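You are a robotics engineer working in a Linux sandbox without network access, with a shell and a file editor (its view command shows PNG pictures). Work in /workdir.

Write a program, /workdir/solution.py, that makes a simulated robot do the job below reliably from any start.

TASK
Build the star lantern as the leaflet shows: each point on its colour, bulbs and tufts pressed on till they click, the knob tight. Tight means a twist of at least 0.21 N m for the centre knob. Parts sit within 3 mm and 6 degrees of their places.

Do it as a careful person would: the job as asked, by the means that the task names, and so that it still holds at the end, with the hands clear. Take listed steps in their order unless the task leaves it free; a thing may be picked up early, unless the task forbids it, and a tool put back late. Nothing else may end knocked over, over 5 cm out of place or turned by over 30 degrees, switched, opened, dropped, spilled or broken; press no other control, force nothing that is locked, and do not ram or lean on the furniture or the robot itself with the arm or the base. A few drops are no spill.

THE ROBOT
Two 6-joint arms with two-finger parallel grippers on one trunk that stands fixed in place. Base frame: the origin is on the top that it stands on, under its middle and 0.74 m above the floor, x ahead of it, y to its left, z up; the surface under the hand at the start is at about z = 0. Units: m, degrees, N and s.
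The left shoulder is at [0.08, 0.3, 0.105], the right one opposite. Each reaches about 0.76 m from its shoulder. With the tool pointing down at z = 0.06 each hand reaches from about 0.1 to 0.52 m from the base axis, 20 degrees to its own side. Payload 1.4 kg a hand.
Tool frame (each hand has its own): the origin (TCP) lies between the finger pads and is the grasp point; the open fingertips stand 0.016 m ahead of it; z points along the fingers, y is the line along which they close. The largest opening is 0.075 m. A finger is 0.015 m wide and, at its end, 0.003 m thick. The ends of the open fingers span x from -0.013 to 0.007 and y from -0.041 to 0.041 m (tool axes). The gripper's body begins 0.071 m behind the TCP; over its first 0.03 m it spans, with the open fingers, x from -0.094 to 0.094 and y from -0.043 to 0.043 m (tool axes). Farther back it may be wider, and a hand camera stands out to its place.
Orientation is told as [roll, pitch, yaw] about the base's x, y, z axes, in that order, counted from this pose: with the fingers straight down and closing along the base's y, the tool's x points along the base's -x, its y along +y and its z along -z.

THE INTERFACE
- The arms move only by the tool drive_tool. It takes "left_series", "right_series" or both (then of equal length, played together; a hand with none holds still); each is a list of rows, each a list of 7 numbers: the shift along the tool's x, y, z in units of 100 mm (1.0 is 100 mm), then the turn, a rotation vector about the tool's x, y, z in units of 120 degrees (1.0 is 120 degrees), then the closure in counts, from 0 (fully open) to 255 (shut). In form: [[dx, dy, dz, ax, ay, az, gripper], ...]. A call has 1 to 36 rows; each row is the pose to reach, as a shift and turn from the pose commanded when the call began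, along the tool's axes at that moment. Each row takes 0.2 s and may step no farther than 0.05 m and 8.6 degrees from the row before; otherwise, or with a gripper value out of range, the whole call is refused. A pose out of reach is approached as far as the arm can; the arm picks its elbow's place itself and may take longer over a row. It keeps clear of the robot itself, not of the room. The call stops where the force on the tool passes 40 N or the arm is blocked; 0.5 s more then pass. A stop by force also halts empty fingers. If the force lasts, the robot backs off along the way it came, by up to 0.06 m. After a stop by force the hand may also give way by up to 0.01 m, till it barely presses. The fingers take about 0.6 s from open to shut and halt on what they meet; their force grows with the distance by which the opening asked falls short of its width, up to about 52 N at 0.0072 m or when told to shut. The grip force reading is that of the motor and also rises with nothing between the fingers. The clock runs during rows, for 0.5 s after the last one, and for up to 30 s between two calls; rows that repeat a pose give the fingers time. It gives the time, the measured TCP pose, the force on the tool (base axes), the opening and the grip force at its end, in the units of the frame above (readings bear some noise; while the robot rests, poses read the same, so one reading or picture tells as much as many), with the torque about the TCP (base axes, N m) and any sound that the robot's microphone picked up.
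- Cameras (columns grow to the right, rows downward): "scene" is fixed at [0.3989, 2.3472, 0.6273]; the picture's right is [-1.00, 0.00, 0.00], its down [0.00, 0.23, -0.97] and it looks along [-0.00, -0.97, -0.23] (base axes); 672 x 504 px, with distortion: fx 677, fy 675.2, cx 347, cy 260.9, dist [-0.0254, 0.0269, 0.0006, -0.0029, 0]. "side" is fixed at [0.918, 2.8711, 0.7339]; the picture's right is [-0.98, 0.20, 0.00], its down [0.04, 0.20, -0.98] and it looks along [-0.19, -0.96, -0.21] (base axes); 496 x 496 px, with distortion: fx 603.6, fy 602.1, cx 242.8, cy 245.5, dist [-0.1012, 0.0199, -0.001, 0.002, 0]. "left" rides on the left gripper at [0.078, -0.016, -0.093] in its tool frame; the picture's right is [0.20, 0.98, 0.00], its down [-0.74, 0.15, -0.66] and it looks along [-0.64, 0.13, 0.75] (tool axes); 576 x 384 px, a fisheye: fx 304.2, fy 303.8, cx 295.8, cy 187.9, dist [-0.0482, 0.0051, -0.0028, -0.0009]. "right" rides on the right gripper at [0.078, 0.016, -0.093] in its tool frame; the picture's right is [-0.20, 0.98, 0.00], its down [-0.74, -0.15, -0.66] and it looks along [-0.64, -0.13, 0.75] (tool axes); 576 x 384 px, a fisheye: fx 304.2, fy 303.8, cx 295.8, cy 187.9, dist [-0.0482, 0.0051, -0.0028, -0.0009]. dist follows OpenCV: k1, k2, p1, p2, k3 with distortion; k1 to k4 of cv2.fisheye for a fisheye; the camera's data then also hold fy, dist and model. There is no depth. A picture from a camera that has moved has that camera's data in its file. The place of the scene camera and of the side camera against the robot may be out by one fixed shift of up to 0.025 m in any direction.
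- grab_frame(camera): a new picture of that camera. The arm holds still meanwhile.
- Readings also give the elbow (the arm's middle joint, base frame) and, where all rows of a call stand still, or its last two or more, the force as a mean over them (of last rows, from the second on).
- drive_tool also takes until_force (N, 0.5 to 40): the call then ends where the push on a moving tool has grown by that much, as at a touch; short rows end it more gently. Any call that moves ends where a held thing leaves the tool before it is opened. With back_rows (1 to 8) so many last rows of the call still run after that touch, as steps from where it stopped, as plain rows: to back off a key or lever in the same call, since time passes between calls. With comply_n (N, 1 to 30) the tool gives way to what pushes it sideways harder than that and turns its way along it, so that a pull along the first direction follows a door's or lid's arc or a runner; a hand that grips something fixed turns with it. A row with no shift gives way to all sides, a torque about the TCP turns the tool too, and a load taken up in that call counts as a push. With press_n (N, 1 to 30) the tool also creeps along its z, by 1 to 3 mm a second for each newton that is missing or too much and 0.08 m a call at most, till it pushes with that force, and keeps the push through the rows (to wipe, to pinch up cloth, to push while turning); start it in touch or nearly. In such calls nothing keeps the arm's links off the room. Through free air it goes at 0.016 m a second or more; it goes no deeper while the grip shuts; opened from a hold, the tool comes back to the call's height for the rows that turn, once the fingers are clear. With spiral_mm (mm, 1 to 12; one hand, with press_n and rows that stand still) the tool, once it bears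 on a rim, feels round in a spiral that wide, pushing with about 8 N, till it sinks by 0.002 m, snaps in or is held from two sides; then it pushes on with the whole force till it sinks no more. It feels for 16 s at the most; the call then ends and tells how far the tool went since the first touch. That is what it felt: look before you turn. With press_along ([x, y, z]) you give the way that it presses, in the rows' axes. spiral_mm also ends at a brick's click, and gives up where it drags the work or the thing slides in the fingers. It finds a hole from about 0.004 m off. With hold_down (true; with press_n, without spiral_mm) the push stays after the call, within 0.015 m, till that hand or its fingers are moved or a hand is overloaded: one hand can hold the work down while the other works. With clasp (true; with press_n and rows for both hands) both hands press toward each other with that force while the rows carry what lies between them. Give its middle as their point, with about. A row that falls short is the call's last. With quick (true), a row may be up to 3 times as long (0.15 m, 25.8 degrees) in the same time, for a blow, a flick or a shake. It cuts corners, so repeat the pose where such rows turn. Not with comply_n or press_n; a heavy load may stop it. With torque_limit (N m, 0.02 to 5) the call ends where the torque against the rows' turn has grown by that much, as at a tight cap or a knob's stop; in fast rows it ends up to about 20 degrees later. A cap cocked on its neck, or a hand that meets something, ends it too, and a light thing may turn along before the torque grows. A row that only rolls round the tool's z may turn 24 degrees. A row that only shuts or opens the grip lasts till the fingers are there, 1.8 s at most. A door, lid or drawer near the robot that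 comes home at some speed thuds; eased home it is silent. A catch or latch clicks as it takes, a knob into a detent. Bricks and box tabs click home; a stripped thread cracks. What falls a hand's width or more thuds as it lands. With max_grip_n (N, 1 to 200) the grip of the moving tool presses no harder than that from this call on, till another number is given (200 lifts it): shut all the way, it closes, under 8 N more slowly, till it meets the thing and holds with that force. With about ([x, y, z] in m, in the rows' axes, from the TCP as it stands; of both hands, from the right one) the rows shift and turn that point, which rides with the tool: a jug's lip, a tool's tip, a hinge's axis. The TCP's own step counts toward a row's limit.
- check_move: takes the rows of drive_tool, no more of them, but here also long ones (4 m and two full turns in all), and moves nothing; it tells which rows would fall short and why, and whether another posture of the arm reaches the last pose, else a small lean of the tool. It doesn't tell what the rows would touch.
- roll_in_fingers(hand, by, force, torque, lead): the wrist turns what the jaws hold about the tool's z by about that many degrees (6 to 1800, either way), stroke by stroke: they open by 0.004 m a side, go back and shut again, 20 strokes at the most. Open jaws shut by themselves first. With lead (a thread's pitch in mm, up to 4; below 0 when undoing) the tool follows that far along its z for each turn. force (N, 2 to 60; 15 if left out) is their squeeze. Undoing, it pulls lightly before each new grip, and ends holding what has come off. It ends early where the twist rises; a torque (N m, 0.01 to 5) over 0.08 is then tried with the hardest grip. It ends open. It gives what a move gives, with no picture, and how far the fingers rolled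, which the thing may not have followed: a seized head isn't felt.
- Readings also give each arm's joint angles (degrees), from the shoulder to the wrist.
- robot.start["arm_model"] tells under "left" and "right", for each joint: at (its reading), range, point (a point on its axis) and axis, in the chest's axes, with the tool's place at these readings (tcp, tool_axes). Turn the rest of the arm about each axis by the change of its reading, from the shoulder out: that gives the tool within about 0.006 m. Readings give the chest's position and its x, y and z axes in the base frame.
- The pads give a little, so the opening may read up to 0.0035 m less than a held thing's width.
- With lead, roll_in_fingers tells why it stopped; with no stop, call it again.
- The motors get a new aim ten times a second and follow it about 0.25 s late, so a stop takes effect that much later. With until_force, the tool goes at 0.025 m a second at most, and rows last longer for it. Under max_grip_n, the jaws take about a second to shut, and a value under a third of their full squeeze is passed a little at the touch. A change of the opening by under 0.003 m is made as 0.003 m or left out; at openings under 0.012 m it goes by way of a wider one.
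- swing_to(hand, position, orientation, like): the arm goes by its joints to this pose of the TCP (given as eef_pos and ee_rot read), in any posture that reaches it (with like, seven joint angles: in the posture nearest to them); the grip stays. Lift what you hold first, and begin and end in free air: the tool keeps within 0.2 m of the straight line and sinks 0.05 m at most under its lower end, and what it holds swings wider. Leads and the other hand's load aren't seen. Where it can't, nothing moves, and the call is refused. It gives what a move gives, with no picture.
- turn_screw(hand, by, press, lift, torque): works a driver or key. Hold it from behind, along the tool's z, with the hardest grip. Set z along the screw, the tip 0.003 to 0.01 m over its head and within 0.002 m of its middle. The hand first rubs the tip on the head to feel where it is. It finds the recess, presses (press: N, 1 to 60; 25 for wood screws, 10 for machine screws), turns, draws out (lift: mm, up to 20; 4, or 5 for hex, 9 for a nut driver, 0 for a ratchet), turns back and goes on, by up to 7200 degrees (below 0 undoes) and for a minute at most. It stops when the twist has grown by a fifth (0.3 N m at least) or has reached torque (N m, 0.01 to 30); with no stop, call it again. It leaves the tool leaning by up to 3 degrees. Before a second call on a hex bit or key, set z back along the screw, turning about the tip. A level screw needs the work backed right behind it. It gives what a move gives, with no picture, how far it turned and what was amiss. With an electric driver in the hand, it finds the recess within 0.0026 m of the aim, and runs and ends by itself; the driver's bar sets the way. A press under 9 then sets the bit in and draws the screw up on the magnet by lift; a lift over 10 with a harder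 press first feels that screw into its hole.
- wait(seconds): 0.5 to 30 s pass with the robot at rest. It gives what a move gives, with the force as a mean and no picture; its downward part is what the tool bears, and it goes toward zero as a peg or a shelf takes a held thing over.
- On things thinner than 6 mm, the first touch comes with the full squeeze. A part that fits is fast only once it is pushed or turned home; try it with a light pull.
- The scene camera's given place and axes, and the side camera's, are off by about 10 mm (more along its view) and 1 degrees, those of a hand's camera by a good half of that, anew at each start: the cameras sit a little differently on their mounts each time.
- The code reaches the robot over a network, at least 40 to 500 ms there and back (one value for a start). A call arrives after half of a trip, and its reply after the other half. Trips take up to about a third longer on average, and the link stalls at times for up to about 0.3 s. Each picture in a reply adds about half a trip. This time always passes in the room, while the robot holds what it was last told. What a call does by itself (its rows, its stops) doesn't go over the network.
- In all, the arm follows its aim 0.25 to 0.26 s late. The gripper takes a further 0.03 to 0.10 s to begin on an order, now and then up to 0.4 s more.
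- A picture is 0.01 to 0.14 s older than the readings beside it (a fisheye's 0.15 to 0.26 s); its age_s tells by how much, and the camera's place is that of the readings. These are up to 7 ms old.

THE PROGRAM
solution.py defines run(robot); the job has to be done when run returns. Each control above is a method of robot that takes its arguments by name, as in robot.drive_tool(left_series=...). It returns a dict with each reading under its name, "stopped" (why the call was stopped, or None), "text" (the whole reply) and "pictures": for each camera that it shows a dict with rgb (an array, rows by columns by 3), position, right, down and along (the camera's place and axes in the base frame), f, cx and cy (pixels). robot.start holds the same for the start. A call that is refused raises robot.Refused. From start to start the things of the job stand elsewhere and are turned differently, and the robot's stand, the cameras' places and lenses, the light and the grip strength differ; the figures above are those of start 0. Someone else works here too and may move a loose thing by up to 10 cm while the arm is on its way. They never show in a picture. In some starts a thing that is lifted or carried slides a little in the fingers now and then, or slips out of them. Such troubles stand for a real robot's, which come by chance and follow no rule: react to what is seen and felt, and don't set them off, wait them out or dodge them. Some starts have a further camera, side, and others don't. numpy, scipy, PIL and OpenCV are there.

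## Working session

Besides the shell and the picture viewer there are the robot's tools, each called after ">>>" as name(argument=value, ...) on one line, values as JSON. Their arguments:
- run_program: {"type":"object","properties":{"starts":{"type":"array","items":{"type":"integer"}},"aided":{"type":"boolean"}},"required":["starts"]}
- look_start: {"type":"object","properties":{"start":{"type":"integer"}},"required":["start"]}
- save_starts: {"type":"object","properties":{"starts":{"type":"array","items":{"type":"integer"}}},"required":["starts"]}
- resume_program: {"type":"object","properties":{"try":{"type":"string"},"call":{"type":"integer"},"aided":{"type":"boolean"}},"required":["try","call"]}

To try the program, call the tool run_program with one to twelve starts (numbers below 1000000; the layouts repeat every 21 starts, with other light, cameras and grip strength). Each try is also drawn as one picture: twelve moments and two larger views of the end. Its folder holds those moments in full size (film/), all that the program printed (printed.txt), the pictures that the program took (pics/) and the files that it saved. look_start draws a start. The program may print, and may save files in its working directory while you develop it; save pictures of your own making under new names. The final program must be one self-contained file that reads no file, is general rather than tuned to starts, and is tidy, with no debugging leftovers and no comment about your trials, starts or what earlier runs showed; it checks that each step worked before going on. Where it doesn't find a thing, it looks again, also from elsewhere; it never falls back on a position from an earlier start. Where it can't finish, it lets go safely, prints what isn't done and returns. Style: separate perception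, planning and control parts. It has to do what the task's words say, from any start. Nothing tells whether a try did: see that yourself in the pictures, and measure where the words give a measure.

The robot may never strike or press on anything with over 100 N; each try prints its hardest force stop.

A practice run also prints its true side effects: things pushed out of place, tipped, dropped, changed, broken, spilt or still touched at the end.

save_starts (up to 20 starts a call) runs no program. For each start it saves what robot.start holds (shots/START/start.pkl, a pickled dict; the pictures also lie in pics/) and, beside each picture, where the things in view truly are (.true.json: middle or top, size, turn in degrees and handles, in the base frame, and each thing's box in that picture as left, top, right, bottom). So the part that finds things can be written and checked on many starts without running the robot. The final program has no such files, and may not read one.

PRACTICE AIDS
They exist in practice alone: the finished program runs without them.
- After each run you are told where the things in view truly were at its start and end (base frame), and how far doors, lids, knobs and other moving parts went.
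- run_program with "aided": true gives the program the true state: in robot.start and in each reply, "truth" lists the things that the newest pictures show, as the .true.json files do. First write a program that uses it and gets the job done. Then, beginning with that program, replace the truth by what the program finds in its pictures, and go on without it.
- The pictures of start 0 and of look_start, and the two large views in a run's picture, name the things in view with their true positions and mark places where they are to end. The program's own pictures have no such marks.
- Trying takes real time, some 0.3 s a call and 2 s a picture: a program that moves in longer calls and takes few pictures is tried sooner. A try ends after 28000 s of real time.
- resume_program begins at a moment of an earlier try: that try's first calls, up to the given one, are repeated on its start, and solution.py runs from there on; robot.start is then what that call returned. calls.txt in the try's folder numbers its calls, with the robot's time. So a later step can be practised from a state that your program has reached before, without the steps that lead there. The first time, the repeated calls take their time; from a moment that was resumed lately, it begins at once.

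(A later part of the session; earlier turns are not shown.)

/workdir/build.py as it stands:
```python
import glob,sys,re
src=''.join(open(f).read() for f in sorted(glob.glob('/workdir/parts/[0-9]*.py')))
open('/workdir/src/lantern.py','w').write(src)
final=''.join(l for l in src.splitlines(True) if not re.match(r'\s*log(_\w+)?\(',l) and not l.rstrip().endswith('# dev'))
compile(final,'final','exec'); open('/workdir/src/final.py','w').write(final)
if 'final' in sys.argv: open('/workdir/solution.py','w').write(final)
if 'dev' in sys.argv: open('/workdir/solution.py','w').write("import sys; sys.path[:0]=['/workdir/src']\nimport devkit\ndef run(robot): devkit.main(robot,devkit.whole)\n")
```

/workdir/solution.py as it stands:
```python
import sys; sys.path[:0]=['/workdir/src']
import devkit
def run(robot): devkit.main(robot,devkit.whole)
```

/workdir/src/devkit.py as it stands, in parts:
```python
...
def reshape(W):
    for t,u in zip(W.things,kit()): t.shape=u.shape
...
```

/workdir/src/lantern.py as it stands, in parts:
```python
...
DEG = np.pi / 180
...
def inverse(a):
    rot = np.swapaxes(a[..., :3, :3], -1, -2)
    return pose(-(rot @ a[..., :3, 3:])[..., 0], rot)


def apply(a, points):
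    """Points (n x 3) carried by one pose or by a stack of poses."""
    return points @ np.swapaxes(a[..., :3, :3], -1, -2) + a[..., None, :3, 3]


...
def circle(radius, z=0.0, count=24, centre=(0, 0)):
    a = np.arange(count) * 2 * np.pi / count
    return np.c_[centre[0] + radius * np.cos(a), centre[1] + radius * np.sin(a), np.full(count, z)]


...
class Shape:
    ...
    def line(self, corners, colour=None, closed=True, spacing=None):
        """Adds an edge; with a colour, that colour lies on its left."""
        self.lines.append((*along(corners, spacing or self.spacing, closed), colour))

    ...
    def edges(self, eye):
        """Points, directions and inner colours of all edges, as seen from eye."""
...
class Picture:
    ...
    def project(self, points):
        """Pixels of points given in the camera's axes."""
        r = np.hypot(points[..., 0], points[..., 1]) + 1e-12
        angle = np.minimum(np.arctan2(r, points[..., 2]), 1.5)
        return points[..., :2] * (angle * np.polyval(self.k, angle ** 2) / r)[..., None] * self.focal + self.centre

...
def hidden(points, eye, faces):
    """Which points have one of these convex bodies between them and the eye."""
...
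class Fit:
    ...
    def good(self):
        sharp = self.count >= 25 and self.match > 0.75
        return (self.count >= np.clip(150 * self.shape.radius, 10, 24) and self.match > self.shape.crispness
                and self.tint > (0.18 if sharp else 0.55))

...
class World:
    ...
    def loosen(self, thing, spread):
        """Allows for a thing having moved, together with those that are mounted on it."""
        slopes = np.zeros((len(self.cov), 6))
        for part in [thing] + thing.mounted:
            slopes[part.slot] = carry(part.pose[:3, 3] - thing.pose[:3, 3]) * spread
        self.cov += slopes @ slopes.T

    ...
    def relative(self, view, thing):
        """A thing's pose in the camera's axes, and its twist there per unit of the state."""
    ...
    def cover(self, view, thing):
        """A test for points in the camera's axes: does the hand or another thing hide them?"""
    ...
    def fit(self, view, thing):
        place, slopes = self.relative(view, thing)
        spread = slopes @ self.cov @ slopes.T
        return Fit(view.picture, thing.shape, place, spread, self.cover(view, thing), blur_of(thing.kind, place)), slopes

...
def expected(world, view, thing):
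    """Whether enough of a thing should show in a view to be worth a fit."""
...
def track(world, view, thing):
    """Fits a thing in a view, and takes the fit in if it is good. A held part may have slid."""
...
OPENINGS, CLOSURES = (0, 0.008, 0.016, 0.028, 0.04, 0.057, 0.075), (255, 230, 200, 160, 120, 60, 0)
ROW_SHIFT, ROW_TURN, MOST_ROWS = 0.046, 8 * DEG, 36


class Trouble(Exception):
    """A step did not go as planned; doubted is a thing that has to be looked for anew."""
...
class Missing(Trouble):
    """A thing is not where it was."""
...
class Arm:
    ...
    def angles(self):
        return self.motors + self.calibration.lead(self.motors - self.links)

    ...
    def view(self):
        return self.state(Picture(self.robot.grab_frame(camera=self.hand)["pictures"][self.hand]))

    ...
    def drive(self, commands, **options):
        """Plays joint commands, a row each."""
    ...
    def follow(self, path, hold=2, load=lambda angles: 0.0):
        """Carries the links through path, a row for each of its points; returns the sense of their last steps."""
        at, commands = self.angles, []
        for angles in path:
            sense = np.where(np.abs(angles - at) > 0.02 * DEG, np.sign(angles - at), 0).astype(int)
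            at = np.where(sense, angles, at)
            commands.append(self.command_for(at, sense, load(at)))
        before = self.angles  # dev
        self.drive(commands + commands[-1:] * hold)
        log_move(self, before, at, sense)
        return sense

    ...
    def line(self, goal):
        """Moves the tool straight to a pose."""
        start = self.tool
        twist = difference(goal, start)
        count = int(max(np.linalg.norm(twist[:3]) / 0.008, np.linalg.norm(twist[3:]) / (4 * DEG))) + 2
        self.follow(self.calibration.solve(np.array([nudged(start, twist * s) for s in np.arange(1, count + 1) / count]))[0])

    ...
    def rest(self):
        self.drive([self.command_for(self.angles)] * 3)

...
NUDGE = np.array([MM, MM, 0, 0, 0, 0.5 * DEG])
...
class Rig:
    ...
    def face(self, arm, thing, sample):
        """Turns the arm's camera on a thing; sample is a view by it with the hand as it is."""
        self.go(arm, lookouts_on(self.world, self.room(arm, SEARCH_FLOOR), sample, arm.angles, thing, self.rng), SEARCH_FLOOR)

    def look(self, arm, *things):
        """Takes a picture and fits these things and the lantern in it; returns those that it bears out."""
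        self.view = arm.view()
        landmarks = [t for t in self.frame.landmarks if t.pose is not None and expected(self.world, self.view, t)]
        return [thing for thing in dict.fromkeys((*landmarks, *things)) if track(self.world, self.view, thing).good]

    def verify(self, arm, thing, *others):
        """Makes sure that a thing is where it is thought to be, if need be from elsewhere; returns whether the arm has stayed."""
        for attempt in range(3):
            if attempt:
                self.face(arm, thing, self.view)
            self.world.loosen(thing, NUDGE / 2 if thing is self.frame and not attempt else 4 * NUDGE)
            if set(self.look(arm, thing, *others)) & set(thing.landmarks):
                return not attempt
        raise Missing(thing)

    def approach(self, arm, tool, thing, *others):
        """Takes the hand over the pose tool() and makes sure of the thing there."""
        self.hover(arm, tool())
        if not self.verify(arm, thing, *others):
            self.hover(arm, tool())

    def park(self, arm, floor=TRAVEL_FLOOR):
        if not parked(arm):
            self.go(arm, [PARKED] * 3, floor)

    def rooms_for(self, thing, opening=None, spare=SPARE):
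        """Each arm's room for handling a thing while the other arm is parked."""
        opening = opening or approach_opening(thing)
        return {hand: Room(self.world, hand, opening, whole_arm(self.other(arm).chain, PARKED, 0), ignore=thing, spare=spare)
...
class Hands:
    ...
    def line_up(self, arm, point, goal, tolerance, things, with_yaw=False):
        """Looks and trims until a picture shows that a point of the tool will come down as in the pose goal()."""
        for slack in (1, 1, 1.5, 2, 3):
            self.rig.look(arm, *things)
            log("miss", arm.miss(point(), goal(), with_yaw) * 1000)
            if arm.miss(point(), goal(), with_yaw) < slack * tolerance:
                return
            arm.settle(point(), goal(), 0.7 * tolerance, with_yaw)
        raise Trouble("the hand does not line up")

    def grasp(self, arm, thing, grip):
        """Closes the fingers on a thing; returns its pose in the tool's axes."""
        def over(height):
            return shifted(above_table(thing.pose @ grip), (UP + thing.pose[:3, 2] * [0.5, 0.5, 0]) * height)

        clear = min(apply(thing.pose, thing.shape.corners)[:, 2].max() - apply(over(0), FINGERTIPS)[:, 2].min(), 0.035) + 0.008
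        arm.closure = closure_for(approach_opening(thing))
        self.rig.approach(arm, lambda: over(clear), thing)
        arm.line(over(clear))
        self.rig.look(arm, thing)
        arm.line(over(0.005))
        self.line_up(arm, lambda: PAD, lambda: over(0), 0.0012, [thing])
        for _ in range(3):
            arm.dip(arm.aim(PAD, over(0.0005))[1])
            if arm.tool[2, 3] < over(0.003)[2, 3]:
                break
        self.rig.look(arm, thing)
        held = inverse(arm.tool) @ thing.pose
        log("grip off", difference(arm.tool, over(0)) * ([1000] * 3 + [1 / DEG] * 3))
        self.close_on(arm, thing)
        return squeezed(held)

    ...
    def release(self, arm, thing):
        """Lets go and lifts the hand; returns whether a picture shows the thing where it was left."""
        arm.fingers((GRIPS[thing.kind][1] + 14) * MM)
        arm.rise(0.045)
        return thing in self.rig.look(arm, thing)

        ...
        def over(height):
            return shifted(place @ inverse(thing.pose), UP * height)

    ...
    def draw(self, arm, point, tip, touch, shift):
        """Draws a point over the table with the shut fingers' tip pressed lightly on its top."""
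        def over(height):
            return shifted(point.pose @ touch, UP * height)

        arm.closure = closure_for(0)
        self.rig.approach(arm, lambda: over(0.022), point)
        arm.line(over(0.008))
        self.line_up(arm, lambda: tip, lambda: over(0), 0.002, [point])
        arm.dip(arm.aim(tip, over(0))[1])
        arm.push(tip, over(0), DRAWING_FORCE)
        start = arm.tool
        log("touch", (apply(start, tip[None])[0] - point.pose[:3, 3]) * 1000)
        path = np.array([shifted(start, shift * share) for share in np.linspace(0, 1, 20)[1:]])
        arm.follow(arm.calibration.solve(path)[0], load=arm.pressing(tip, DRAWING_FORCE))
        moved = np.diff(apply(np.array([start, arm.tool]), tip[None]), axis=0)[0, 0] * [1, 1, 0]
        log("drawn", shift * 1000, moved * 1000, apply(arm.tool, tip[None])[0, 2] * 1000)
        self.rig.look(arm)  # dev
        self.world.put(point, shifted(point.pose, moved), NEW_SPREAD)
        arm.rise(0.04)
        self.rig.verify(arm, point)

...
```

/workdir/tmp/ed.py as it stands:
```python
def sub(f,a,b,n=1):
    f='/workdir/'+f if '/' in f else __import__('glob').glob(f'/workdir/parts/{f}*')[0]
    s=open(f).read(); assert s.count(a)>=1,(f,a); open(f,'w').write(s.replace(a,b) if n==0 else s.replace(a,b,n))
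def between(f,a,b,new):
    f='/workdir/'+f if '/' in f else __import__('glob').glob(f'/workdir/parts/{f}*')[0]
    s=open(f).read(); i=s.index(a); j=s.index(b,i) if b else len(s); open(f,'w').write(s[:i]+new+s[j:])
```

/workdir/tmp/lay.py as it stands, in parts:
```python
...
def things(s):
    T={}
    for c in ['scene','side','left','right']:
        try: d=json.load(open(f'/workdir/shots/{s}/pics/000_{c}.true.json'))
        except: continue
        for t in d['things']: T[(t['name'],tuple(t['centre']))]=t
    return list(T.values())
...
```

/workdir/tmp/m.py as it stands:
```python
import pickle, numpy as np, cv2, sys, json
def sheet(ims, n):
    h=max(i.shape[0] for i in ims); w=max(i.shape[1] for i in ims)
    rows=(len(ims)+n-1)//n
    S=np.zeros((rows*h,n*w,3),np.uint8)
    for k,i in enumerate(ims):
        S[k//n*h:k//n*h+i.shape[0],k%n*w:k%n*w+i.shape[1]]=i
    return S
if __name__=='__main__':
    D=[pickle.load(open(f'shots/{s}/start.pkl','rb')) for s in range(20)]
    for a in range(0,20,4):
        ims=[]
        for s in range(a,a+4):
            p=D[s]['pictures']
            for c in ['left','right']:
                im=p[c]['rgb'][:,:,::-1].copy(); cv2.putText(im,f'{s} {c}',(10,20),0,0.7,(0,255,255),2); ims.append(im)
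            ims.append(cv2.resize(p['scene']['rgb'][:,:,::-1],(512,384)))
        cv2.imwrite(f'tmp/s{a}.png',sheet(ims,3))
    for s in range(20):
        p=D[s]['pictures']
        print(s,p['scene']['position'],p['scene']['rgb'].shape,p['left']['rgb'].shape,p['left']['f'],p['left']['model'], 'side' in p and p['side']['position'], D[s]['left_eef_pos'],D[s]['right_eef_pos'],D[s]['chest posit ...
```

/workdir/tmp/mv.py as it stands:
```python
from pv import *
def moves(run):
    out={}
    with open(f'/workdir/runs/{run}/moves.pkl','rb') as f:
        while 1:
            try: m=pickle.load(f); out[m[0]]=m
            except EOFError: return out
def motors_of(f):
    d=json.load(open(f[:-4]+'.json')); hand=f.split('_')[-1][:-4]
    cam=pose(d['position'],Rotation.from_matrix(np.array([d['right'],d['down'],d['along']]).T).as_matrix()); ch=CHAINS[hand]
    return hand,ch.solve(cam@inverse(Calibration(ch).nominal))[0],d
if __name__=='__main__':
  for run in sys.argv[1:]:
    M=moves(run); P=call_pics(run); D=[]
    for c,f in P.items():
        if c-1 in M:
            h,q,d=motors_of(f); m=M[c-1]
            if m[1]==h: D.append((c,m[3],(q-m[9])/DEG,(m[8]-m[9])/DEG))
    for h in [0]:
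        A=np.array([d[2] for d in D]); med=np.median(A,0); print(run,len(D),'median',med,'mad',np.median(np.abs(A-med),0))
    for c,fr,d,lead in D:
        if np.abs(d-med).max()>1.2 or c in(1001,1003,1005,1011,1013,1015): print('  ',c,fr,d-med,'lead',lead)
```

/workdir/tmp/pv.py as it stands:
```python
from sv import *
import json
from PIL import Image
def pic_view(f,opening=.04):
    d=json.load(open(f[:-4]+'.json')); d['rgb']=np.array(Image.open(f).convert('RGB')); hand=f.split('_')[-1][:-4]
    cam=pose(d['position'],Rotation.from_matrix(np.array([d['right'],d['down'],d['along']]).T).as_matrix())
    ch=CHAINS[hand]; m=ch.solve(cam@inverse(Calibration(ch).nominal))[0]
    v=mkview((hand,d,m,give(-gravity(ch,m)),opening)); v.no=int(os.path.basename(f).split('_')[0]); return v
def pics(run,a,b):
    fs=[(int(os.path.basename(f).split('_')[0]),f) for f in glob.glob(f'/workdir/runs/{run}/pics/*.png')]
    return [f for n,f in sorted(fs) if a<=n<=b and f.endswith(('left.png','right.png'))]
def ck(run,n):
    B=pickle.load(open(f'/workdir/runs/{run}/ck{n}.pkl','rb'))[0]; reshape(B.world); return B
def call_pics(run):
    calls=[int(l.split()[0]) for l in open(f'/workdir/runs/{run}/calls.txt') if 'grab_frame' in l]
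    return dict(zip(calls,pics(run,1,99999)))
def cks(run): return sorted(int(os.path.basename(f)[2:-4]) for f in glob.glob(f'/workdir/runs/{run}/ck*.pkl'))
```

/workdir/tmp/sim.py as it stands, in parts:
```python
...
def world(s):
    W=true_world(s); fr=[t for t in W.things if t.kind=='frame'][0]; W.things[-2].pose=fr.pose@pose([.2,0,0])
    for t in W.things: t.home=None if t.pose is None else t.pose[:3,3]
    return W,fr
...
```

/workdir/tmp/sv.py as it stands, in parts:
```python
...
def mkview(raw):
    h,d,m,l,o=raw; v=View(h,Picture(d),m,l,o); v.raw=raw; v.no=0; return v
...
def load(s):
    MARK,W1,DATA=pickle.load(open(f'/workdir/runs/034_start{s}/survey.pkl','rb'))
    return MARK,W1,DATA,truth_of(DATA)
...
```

```bash
cd /workdir/tmp && cat > mv2.py <<'E'
from mv import *
run='044_start104'; M=moves(run); T={int(l.split()[0]):float(l.split()[1]) for l in open(f'/workdir/runs/{run}/calls.txt')}
for c in (1000,1002,1004,1010,1012,1014):
    m=M[c]; print(c,'from',m[4]/DEG,'to',m[5]/DEG,'got',(m[6]-m[5])/DEG,'dt',round(T[c]-T[c-1],1))
P=call_pics(run)
for c in (999,1001,1003,1005,1013): print(c,json.load(open(P[c][:-4]+'.json')).get('age_s'))
E
python mv2.py; python mv.py 044_start103 044_start85 044_start96 044_start97 044_start101 | grep -v "^ *10[01][135] " | cut -c1-130
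```

```text
1000 from [-53.37   1.84 113.2   40.77   3.51   6.1 ] to [-17.89  60.07  23.81  73.97   9.18  19.84] got [ 0.3  -1.32  1.48 -1.71 -0.15 -0.15] dt 3.4
1002 from [-17.59  58.74  25.29  72.26   9.03  19.69] to [-12.26  25.53  71.19  75.57 -16.64  14.16] got [ 0.15 -0.09 -1.08  1.28  0.39 -0.05] dt 3.0
1004 from [-12.11  25.45  70.11  76.85 -16.25  14.12] to [-14.87  26.77  72.99  51.71  11.36  93.33] got [ 0.13 -0.27  0.25 -0.13 -0.04  0.07] dt 5.0
1010 from [-17.62  57.61  27.87  70.63   9.1   19.64] to [-17.87  60.87  22.22  74.76   9.21  19.83] got [ 0.2  -0.61  1.38 -1.14  0.11  0.14] dt 1.2
1012 from [-17.67  60.26  23.6   73.62   9.32  19.97] to [-17.38  26.55  72.2   66.89  -8.72  38.59] got [ 0.01 -1.   -0.14 -0.14  0.31  0.05] dt 2.6
1014 from [-17.37  25.55  72.06  66.75  -8.41  38.65] to [-26.49  11.64  86.49  71.55 -37.62  18.63] got [ 0.12 -0.63  0.2  -0.01  0.46 -0.18] dt 2.8
999 0.217
1001 0.211
1003 0.207
1005 0.217
1013 0.199
044_start103 293 median [ 0.02 -0.02 -0.15  0.17  0.06  0.06] mad [0.05 0.07 0.1  0.07 0.04 0.06]
044_start85 277 median [-0.    0.04 -0.23  0.21  0.04 -0.08] mad [0.03 0.06 0.11 0.07 0.04 0.04]
044_start96 257 median [-0.16  0.18 -0.45  0.35 -0.06 -0.08] mad [0.04 0.09 0.16 0.11 0.04 0.05]
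044_start97 233 median [ 0.1   0.02 -0.28  0.36 -0.03  0.12] mad [0.04 0.09 0.13 0.06 0.03 0.04]
   350 travel [-0.04  0.61 -1.29  0.67  0.01  0.04] lead [ 0.23  1.82 -2.08 -0.48  1.04  0.77]
044_start101 228 median [-0.02 -0.11 -0.1   0.22  0.01 -0.02] mad [0.06 0.05 0.06 0.06 0.03 0.05]
```

```bash
cd /workdir/tmp && cat > cs.py <<'E'
from pv import *
from m import sheet
def draw(W,v,text=''):
    im=np.ascontiguousarray(np.asarray(v.raw[1]['rgb'])[:,:,::-1])
    for t in W.things:
        if t.pose is None or t.kind in('leaflet','block') or (t.holder and t.holder!=v.hand): continue
        P=W.relative(v,t)[0]; pts=apply(P,t.shape.edges(inverse(P)[:3,3])[0]); ok=~hidden(apply(inverse(P),pts),inverse(P)[:3,3],t.shape.faces); ok[ok]=~W.cover(v,t)(pts[ok]) if ok.any() else False
        for u in v.picture.project(pts[ok&(pts[:,2]>0)]): cv2.circle(im,(int(u[0]*16),int(u[1]*16)),12,(255,0,255),-1,cv2.LINE_AA,4)
    cv2.putText(im,text,(3,14),0,.5,(0,255,255),1); return im
if __name__=='__main__':
    ims=[]
    for f in sys.argv[1:]:
        W,raw,i=pickle.load(open('/workdir/runs/'+f,'rb')); reshape(W); v=mkview(raw); ims.append(draw(W,v,f[-20:])); print(f,v.motors/DEG,v.lag/DEG,W.arms[v.hand].errors[6:24]/DEG)
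    cv2.imwrite('a.png',sheet(ims,2))
E
python cs.py 044_start104/case_{1001,1003,1011,1013}_frame.pkl
```

```text
044_start104/case_1001_frame.pkl [-17.49  58.19  24.88  69.2    8.56  18.16] [ 0.21 -0.6  -0.56 -0.25  0.19  0.1 ] [  0.08  -0.41   0.04   2.75   0.68   1.66  -8.01  35.73 -19.36  14.36   9.09  11.08   0.    -0.     0.     0.    -0.    -0.  ]
044_start104/case_1003_frame.pkl [-12.01  24.83  69.78  73.82 -17.2   12.34] [ 0.21 -0.64 -0.43 -0.22 -0.23 -0.1 ] [  0.08  -0.41   0.04   2.75   0.68   1.65  -8.01  35.73 -19.36  14.36   9.08  11.08   0.    -0.     0.     0.    -0.    -0.  ]
044_start104/case_1011_frame.pkl [-17.89  59.69  23.2   70.54   8.86  18.44] [-0.17 -0.61 -0.55 -0.26  0.19  0.1 ] [  0.08  -0.42   0.04   2.75   0.68   1.65  -8.01  35.79 -19.34  14.44   9.1   11.13  -0.    -0.    -0.     0.     0.    -0.  ]
044_start104/case_1013_frame.pkl [-17.27  24.91  71.72  63.64  -9.32  37.12] [ 0.21 -0.65 -0.45 -0.29 -0.2   0.1 ] [  0.08  -0.42   0.04   2.75   0.68   1.65  -8.01  35.79 -19.34  14.44   9.1   11.13  -0.    -0.    -0.     0.     0.    -0.  ]
```

View /workdir/tmp/a.png

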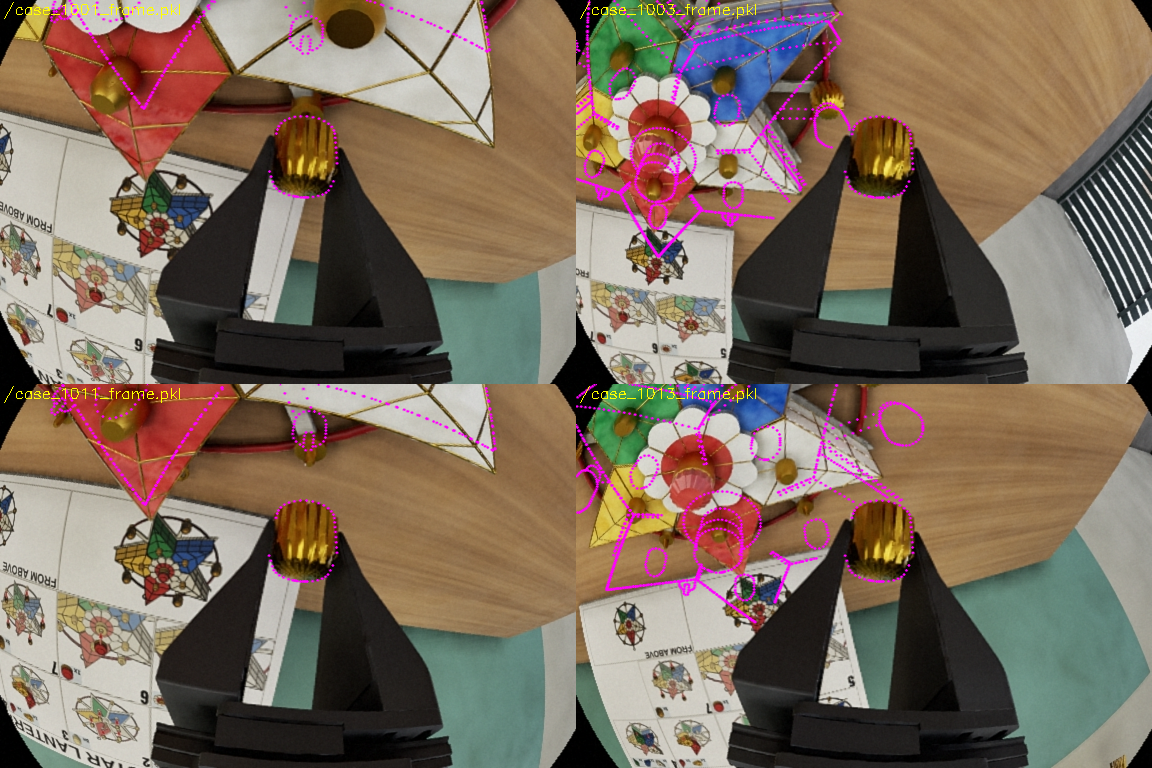

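```bash
cd /workdir/tmp && cat > mv3.py <<'E'
from mv import *
import re
for d in sorted(glob.glob('/workdir/runs/04[14]_*')+glob.glob('/workdir/runs/039_*')):
    run=os.path.basename(d); M=moves(run); F={}; T={int(l.split()[0]):float(l.split()[1]) for l in open(f'{d}/calls.txt') if l[0].isdigit()}
    for l in open(d+'/log.txt'):
        m=re.match(r'\s*fit #(\d+) (frame|\w+ point) good(\d) m([\d.]+) t[\d.]+ n(\d+)',l)
        if m: F.setdefault(int(m[1]),[]).append((int(m[3]),float(m[4]),int(m[5])))
    lat=np.median([T[c]-T[c-1] for c in F if c-1 in T and c in T]); n=0; low=[]
    for c,f in F.items():
        if c-1 in M and M[c-1][3]=='travel':
            m=M[c-1]; n+=1; q=min(m[4][2],m[5][2])/DEG; bad=not any(g for g,_,_ in f)
            if bad or q<30: low.append(f'{"!" if bad else ""}{c}:{m[4][2]/DEG:.0f}>{m[5][2]/DEG:.0f}m{max(x[1] for x in f):.1f}')
    print(run,f'lat {lat:.2f}',n,' '.join(low))
E
python mv3.py
```

```text
039_start64 lat 0.10 62 463:29>29m1.0 468:28>39m0.9 504:73>25m1.0 550:26>145m1.0
039_start67 lat 0.20 44 
039_start69 lat 0.40 44 1131:99>29m0.9
039_start70 lat 0.20 51 971:108>30m0.8
039_start73 lat 0.10 40 
039_start77 lat 0.30 49 452:27>117m1.0
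041_start71 lat 0.10 43 
041_start78 lat 0.40 46 
044_start101 lat 0.20 49 784:112>26m0.9
044_start103 lat 0.10 59 482:84>24m1.0 1095:107>27m0.9 !1168:129>32m0.6
044_start104 lat 0.10 64 !1001:113>24m0.2 !1003:25>71m0.7 !1011:28>22m0.5 !1013:24>72m0.5
044_start85 lat 0.10 60 354:25>46m0.9
044_start96 lat 0.20 57 !330:32>73m0.7
044_start97 lat 0.20 51 350:89>29m0.9
```

```bash
cd /workdir/tmp && cat > g2.py <<'E'
import glob,re,os,collections
H=collections.Counter()
for d in sorted(glob.glob('/workdir/runs/04[1-4]_*')+glob.glob('/workdir/runs/03[79]_*')):
    cur=None
    for l in open(d+'/log.txt'):
        m=re.match(r'\s*== (\w+ point|bulb|tuft|knob|rosette) ',l)
        if m: cur=m[1]; seq=[]; head=l.split('@')[-1].strip()
        m=re.match(r'\s*fit #(\d+) (.*?) good(\d) m([\d.]+) t([\d.]+) n(\d+)',l)
        if cur and m and m[2]==cur: seq.append((int(m[3]),float(m[4]),float(m[5]),int(m[6])))
        if cur and (l.strip().startswith('opening') or 'TROUBLE' in l):
            H[cur[-5:]]+=1
            if not all(s[0] for s in seq): print(os.path.basename(d),head,cur,' '.join(f'{"" if g else "!"}{m:.2f}/{t:.1f}' for g,m,t,n in seq),l.strip()[:30])
            cur=None
print(H)
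E
python g2.py | cut -c1-170
```

```text
037_start60 1036 white point !0.66/0.7 !0.41/0.7 !0.24/0.8 opening 0.0000 40.80
037_start60 1101 white point !0.31/0.6 !0.39/0.8 opening 0.0000 40.80
037_start60 1133 white point !0.32/0.6 !0.32/0.4 !0.30/0.3 opening 0.0000 40.80
039_start64 466 blue point 0.92/0.8 !0.86/0.1 0.79/0.8 0.80/0.8 opening 0.0146 54.90
039_start64 530 green point 0.81/0.6 !0.86/0.2 !0.88/0.2 0.81/0.6 0.80/0.6 0.84/0.6 opening 0.0144 55.20
039_start64 899 tuft 0.67/0.9 0.68/0.9 !0.54/1.0 0.66/1.0 0.70/0.9 opening 0.0261 25.80
039_start70 261 yellow point !0.04/0.4 !0.19/0.4 !0.08/0.4 !! TROUBLE the yellow point is
039_start70 320 red point 0.84/1.0 0.78/1.0 0.70/0.9 0.80/0.9 !0.65/0.9 opening 0.0146 40.80
042_start78 389 tuft !0.54/0.6 !0.50/0.7 !0.44/0.7 !0.52/0.7 opening 0.0255 29.80
042_start78 468 tuft !0.54/0.9 opening 0.0259 29.20
044_start101 633 tuft 0.96/0.9 !0.00/0.1 !0.02/0.1 !0.00/0.1 !0.00/0.1 opening 0.0026 0.0000
044_start103 560 green point 0.73/0.9 !0.89/0.1 0.77/0.6 0.73/0.8 0.72/0.8 opening 0.0149 51.20
044_start103 1075 tuft 0.80/0.8 0.80/0.8 !0.51/0.7 0.63/0.7 0.64/0.7 0.60/0.8 opening 0.0261 26.50
044_start85 449 green point 0.84/0.5 0.81/0.2 !0.76/0.1 0.80/0.3 opening 0.0145 55.50
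044_start85 793 tuft 0.80/0.9 !0.06/0.1 !0.10/0.2 !0.08/0.1 !0.10/0.2 opening 0.0026 0.1000
044_start96 286 red point 0.85/1.0 !0.15/0.6 !0.10/0.4 !0.16/0.4 opening 0.0000 41.20
044_start97 760 tuft !0.04/0.1 !0.04/0.1 !0.18/0.4 !! TROUBLE the tuft is not whe
Counter({'point': 102, 'bulb': 86, 'tuft': 85, 'knob': 17, 'sette': 15})
```

```bash
cd /workdir/tmp && cat > g3.py <<'E'
import glob,re,os,collections
for d in sorted(glob.glob('/workdir/runs/04[1-4]_*')+glob.glob('/workdir/runs/03[79]_*')):
    F={}; cur=None; W={}
    for l in open(d+'/log.txt'):
        if l.strip().startswith('opening'): cur='held'
        if l.strip().startswith(('==','!!')): cur=None
        m=re.match(r'\s*fit #(\d+) (frame|\w+ point) good(\d) m([\d.]+) t[\d.]+ n(\d+)',l)
        if m and cur and int(m[5])>20: F.setdefault(int(m[1]),[]).append((m[2][:2],int(m[3]),float(m[4]),int(m[5])))
    print(os.path.basename(d),len(F),' '.join(f'{c}:{max(x[2] for x in f):.2f}/{len(f)}/{sum(x[3] for x in f)}' for c,f in F.items() if not any(x[1] for x in f)))
E
python g3.py | cut -c1-250
```

```text
037_start60 0 
037_start63 0 
039_start64 131 318:0.72/1/188
039_start67 122 
039_start69 126 
039_start70 134 
039_start73 106 
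039_start77 108 
041_start71 116 
041_start78 129 
042_start71 0 
042_start78 0 
043_start78 0 
044_start101 108 
044_start103 156 514:0.67/1/177 1168:0.59/4/333 1188:0.77/2/206
044_start104 125 1001:0.21/2/160 1003:0.68/5/679
044_start85 140 
044_start96 114 330:0.71/1/186
044_start97 112 
```

```bash
cd /workdir && python - <<'E'
import sys; sys.path.insert(0,'tmp')
from ed import *
between('65','    def look(self','    def approach(','''    def look(self, arm, *things):
        """Takes a picture and fits these things and the lantern in it; returns the fits of the first one's landmarks."""
        self.view = arm.view()
        landmarks = [t for t in self.frame.landmarks if t.pose is not None and expected(self.world, self.view, t)]
        fits = {thing: track(self.world, self.view, thing) for thing in dict.fromkeys((*landmarks, *things))}
        return [fits[thing] for thing in things[0].landmarks if thing in fits]

    def sees(self, arm, *things):
        """Whether a new picture bears out the first of these things."""
        return any(fit.good for fit in self.look(arm, *things))

    def watch(self, arm, *things):
        """Looks at the work in hand, and gives it up if two pictures show that the first of these things has gone."""
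        for _ in range(2):
            if max((fit.match for fit in self.look(arm, *things) if fit.count > 20), default=1) > 0.35:
                return
        raise Missing(things[0])

    def verify(self, arm, thing, *others):
        """Makes sure that a thing is where it is thought to be, if need be from elsewhere; returns whether the arm has stayed."""
        for attempt in range(4):
            if attempt > 1:
                self.face(arm, thing, self.view)
            self.world.loosen(thing, NUDGE / 2 if thing is self.frame and not attempt else 4 * NUDGE)
            if self.sees(arm, thing, *others):
                return attempt < 2
        raise Missing(thing)

''')
sub('68',"            self.rig.look(arm, *things)\n","            self.rig.watch(arm, *things)\n")
sub('68',"""        arm.line(over(clear))
        self.rig.look(arm, thing)
""","""        arm.line(over(clear))
        self.rig.watch(arm, thing)
""")
sub('68',"""                break
        self.rig.look(arm, thing)
""","""                break
        self.rig.watch(arm, thing)
""")
sub('68',"        return thing in self.rig.look(arm, thing)","        return self.rig.sees(arm, thing)")
sub('68',"        self.rig.look(arm)  # dev\n","")
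sub('60',"""        before = self.angles  # dev
        self.drive(commands + commands[-1:] * hold)
""","""        before = self.angles  # dev
        sluggish = min(self.angles[2], np.min(path, axis=0)[2]) < STRETCHED
        self.drive(commands + commands[-1:] * (hold + 4 * sluggish))
""")
sub('60',"ROW_SHIFT, ROW_TURN, MOST_ROWS = 0.046, 8 * DEG, 36\n","ROW_SHIFT, ROW_TURN, MOST_ROWS = 0.046, 8 * DEG, 36\n# With less bend than this in the elbow, the arm takes longer to come to rest.\nSTRETCHED = 35 * DEG\n")
E
python build.py; grep -n "\.look(\|\.watch(\|\.sees(" parts/*.py | cut -c1-140
```

```text
parts/65_rig.py:62:        return any(fit.good for fit in self.look(arm, *things))
parts/65_rig.py:67:            if max((fit.match for fit in self.look(arm, *things) if fit.count > 20), default=1) > 0.35:
parts/65_rig.py:77:            if self.sees(arm, thing, *others):
parts/68_skills.py:41:            self.rig.watch(arm, *things)
parts/68_skills.py:57:        self.rig.watch(arm, thing)
parts/68_skills.py:64:        self.rig.watch(arm, thing)
parts/68_skills.py:74:        self.rig.look(arm, thing)
parts/68_skills.py:83:        return self.rig.sees(arm, thing)
parts/68_skills.py:90:        self.rig.look(arm, thing)
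parts/68_skills.py:147:        self.rig.look(arm, point)
```

```bash
cd /workdir && python build.py dev
```

```text
(no output)
```

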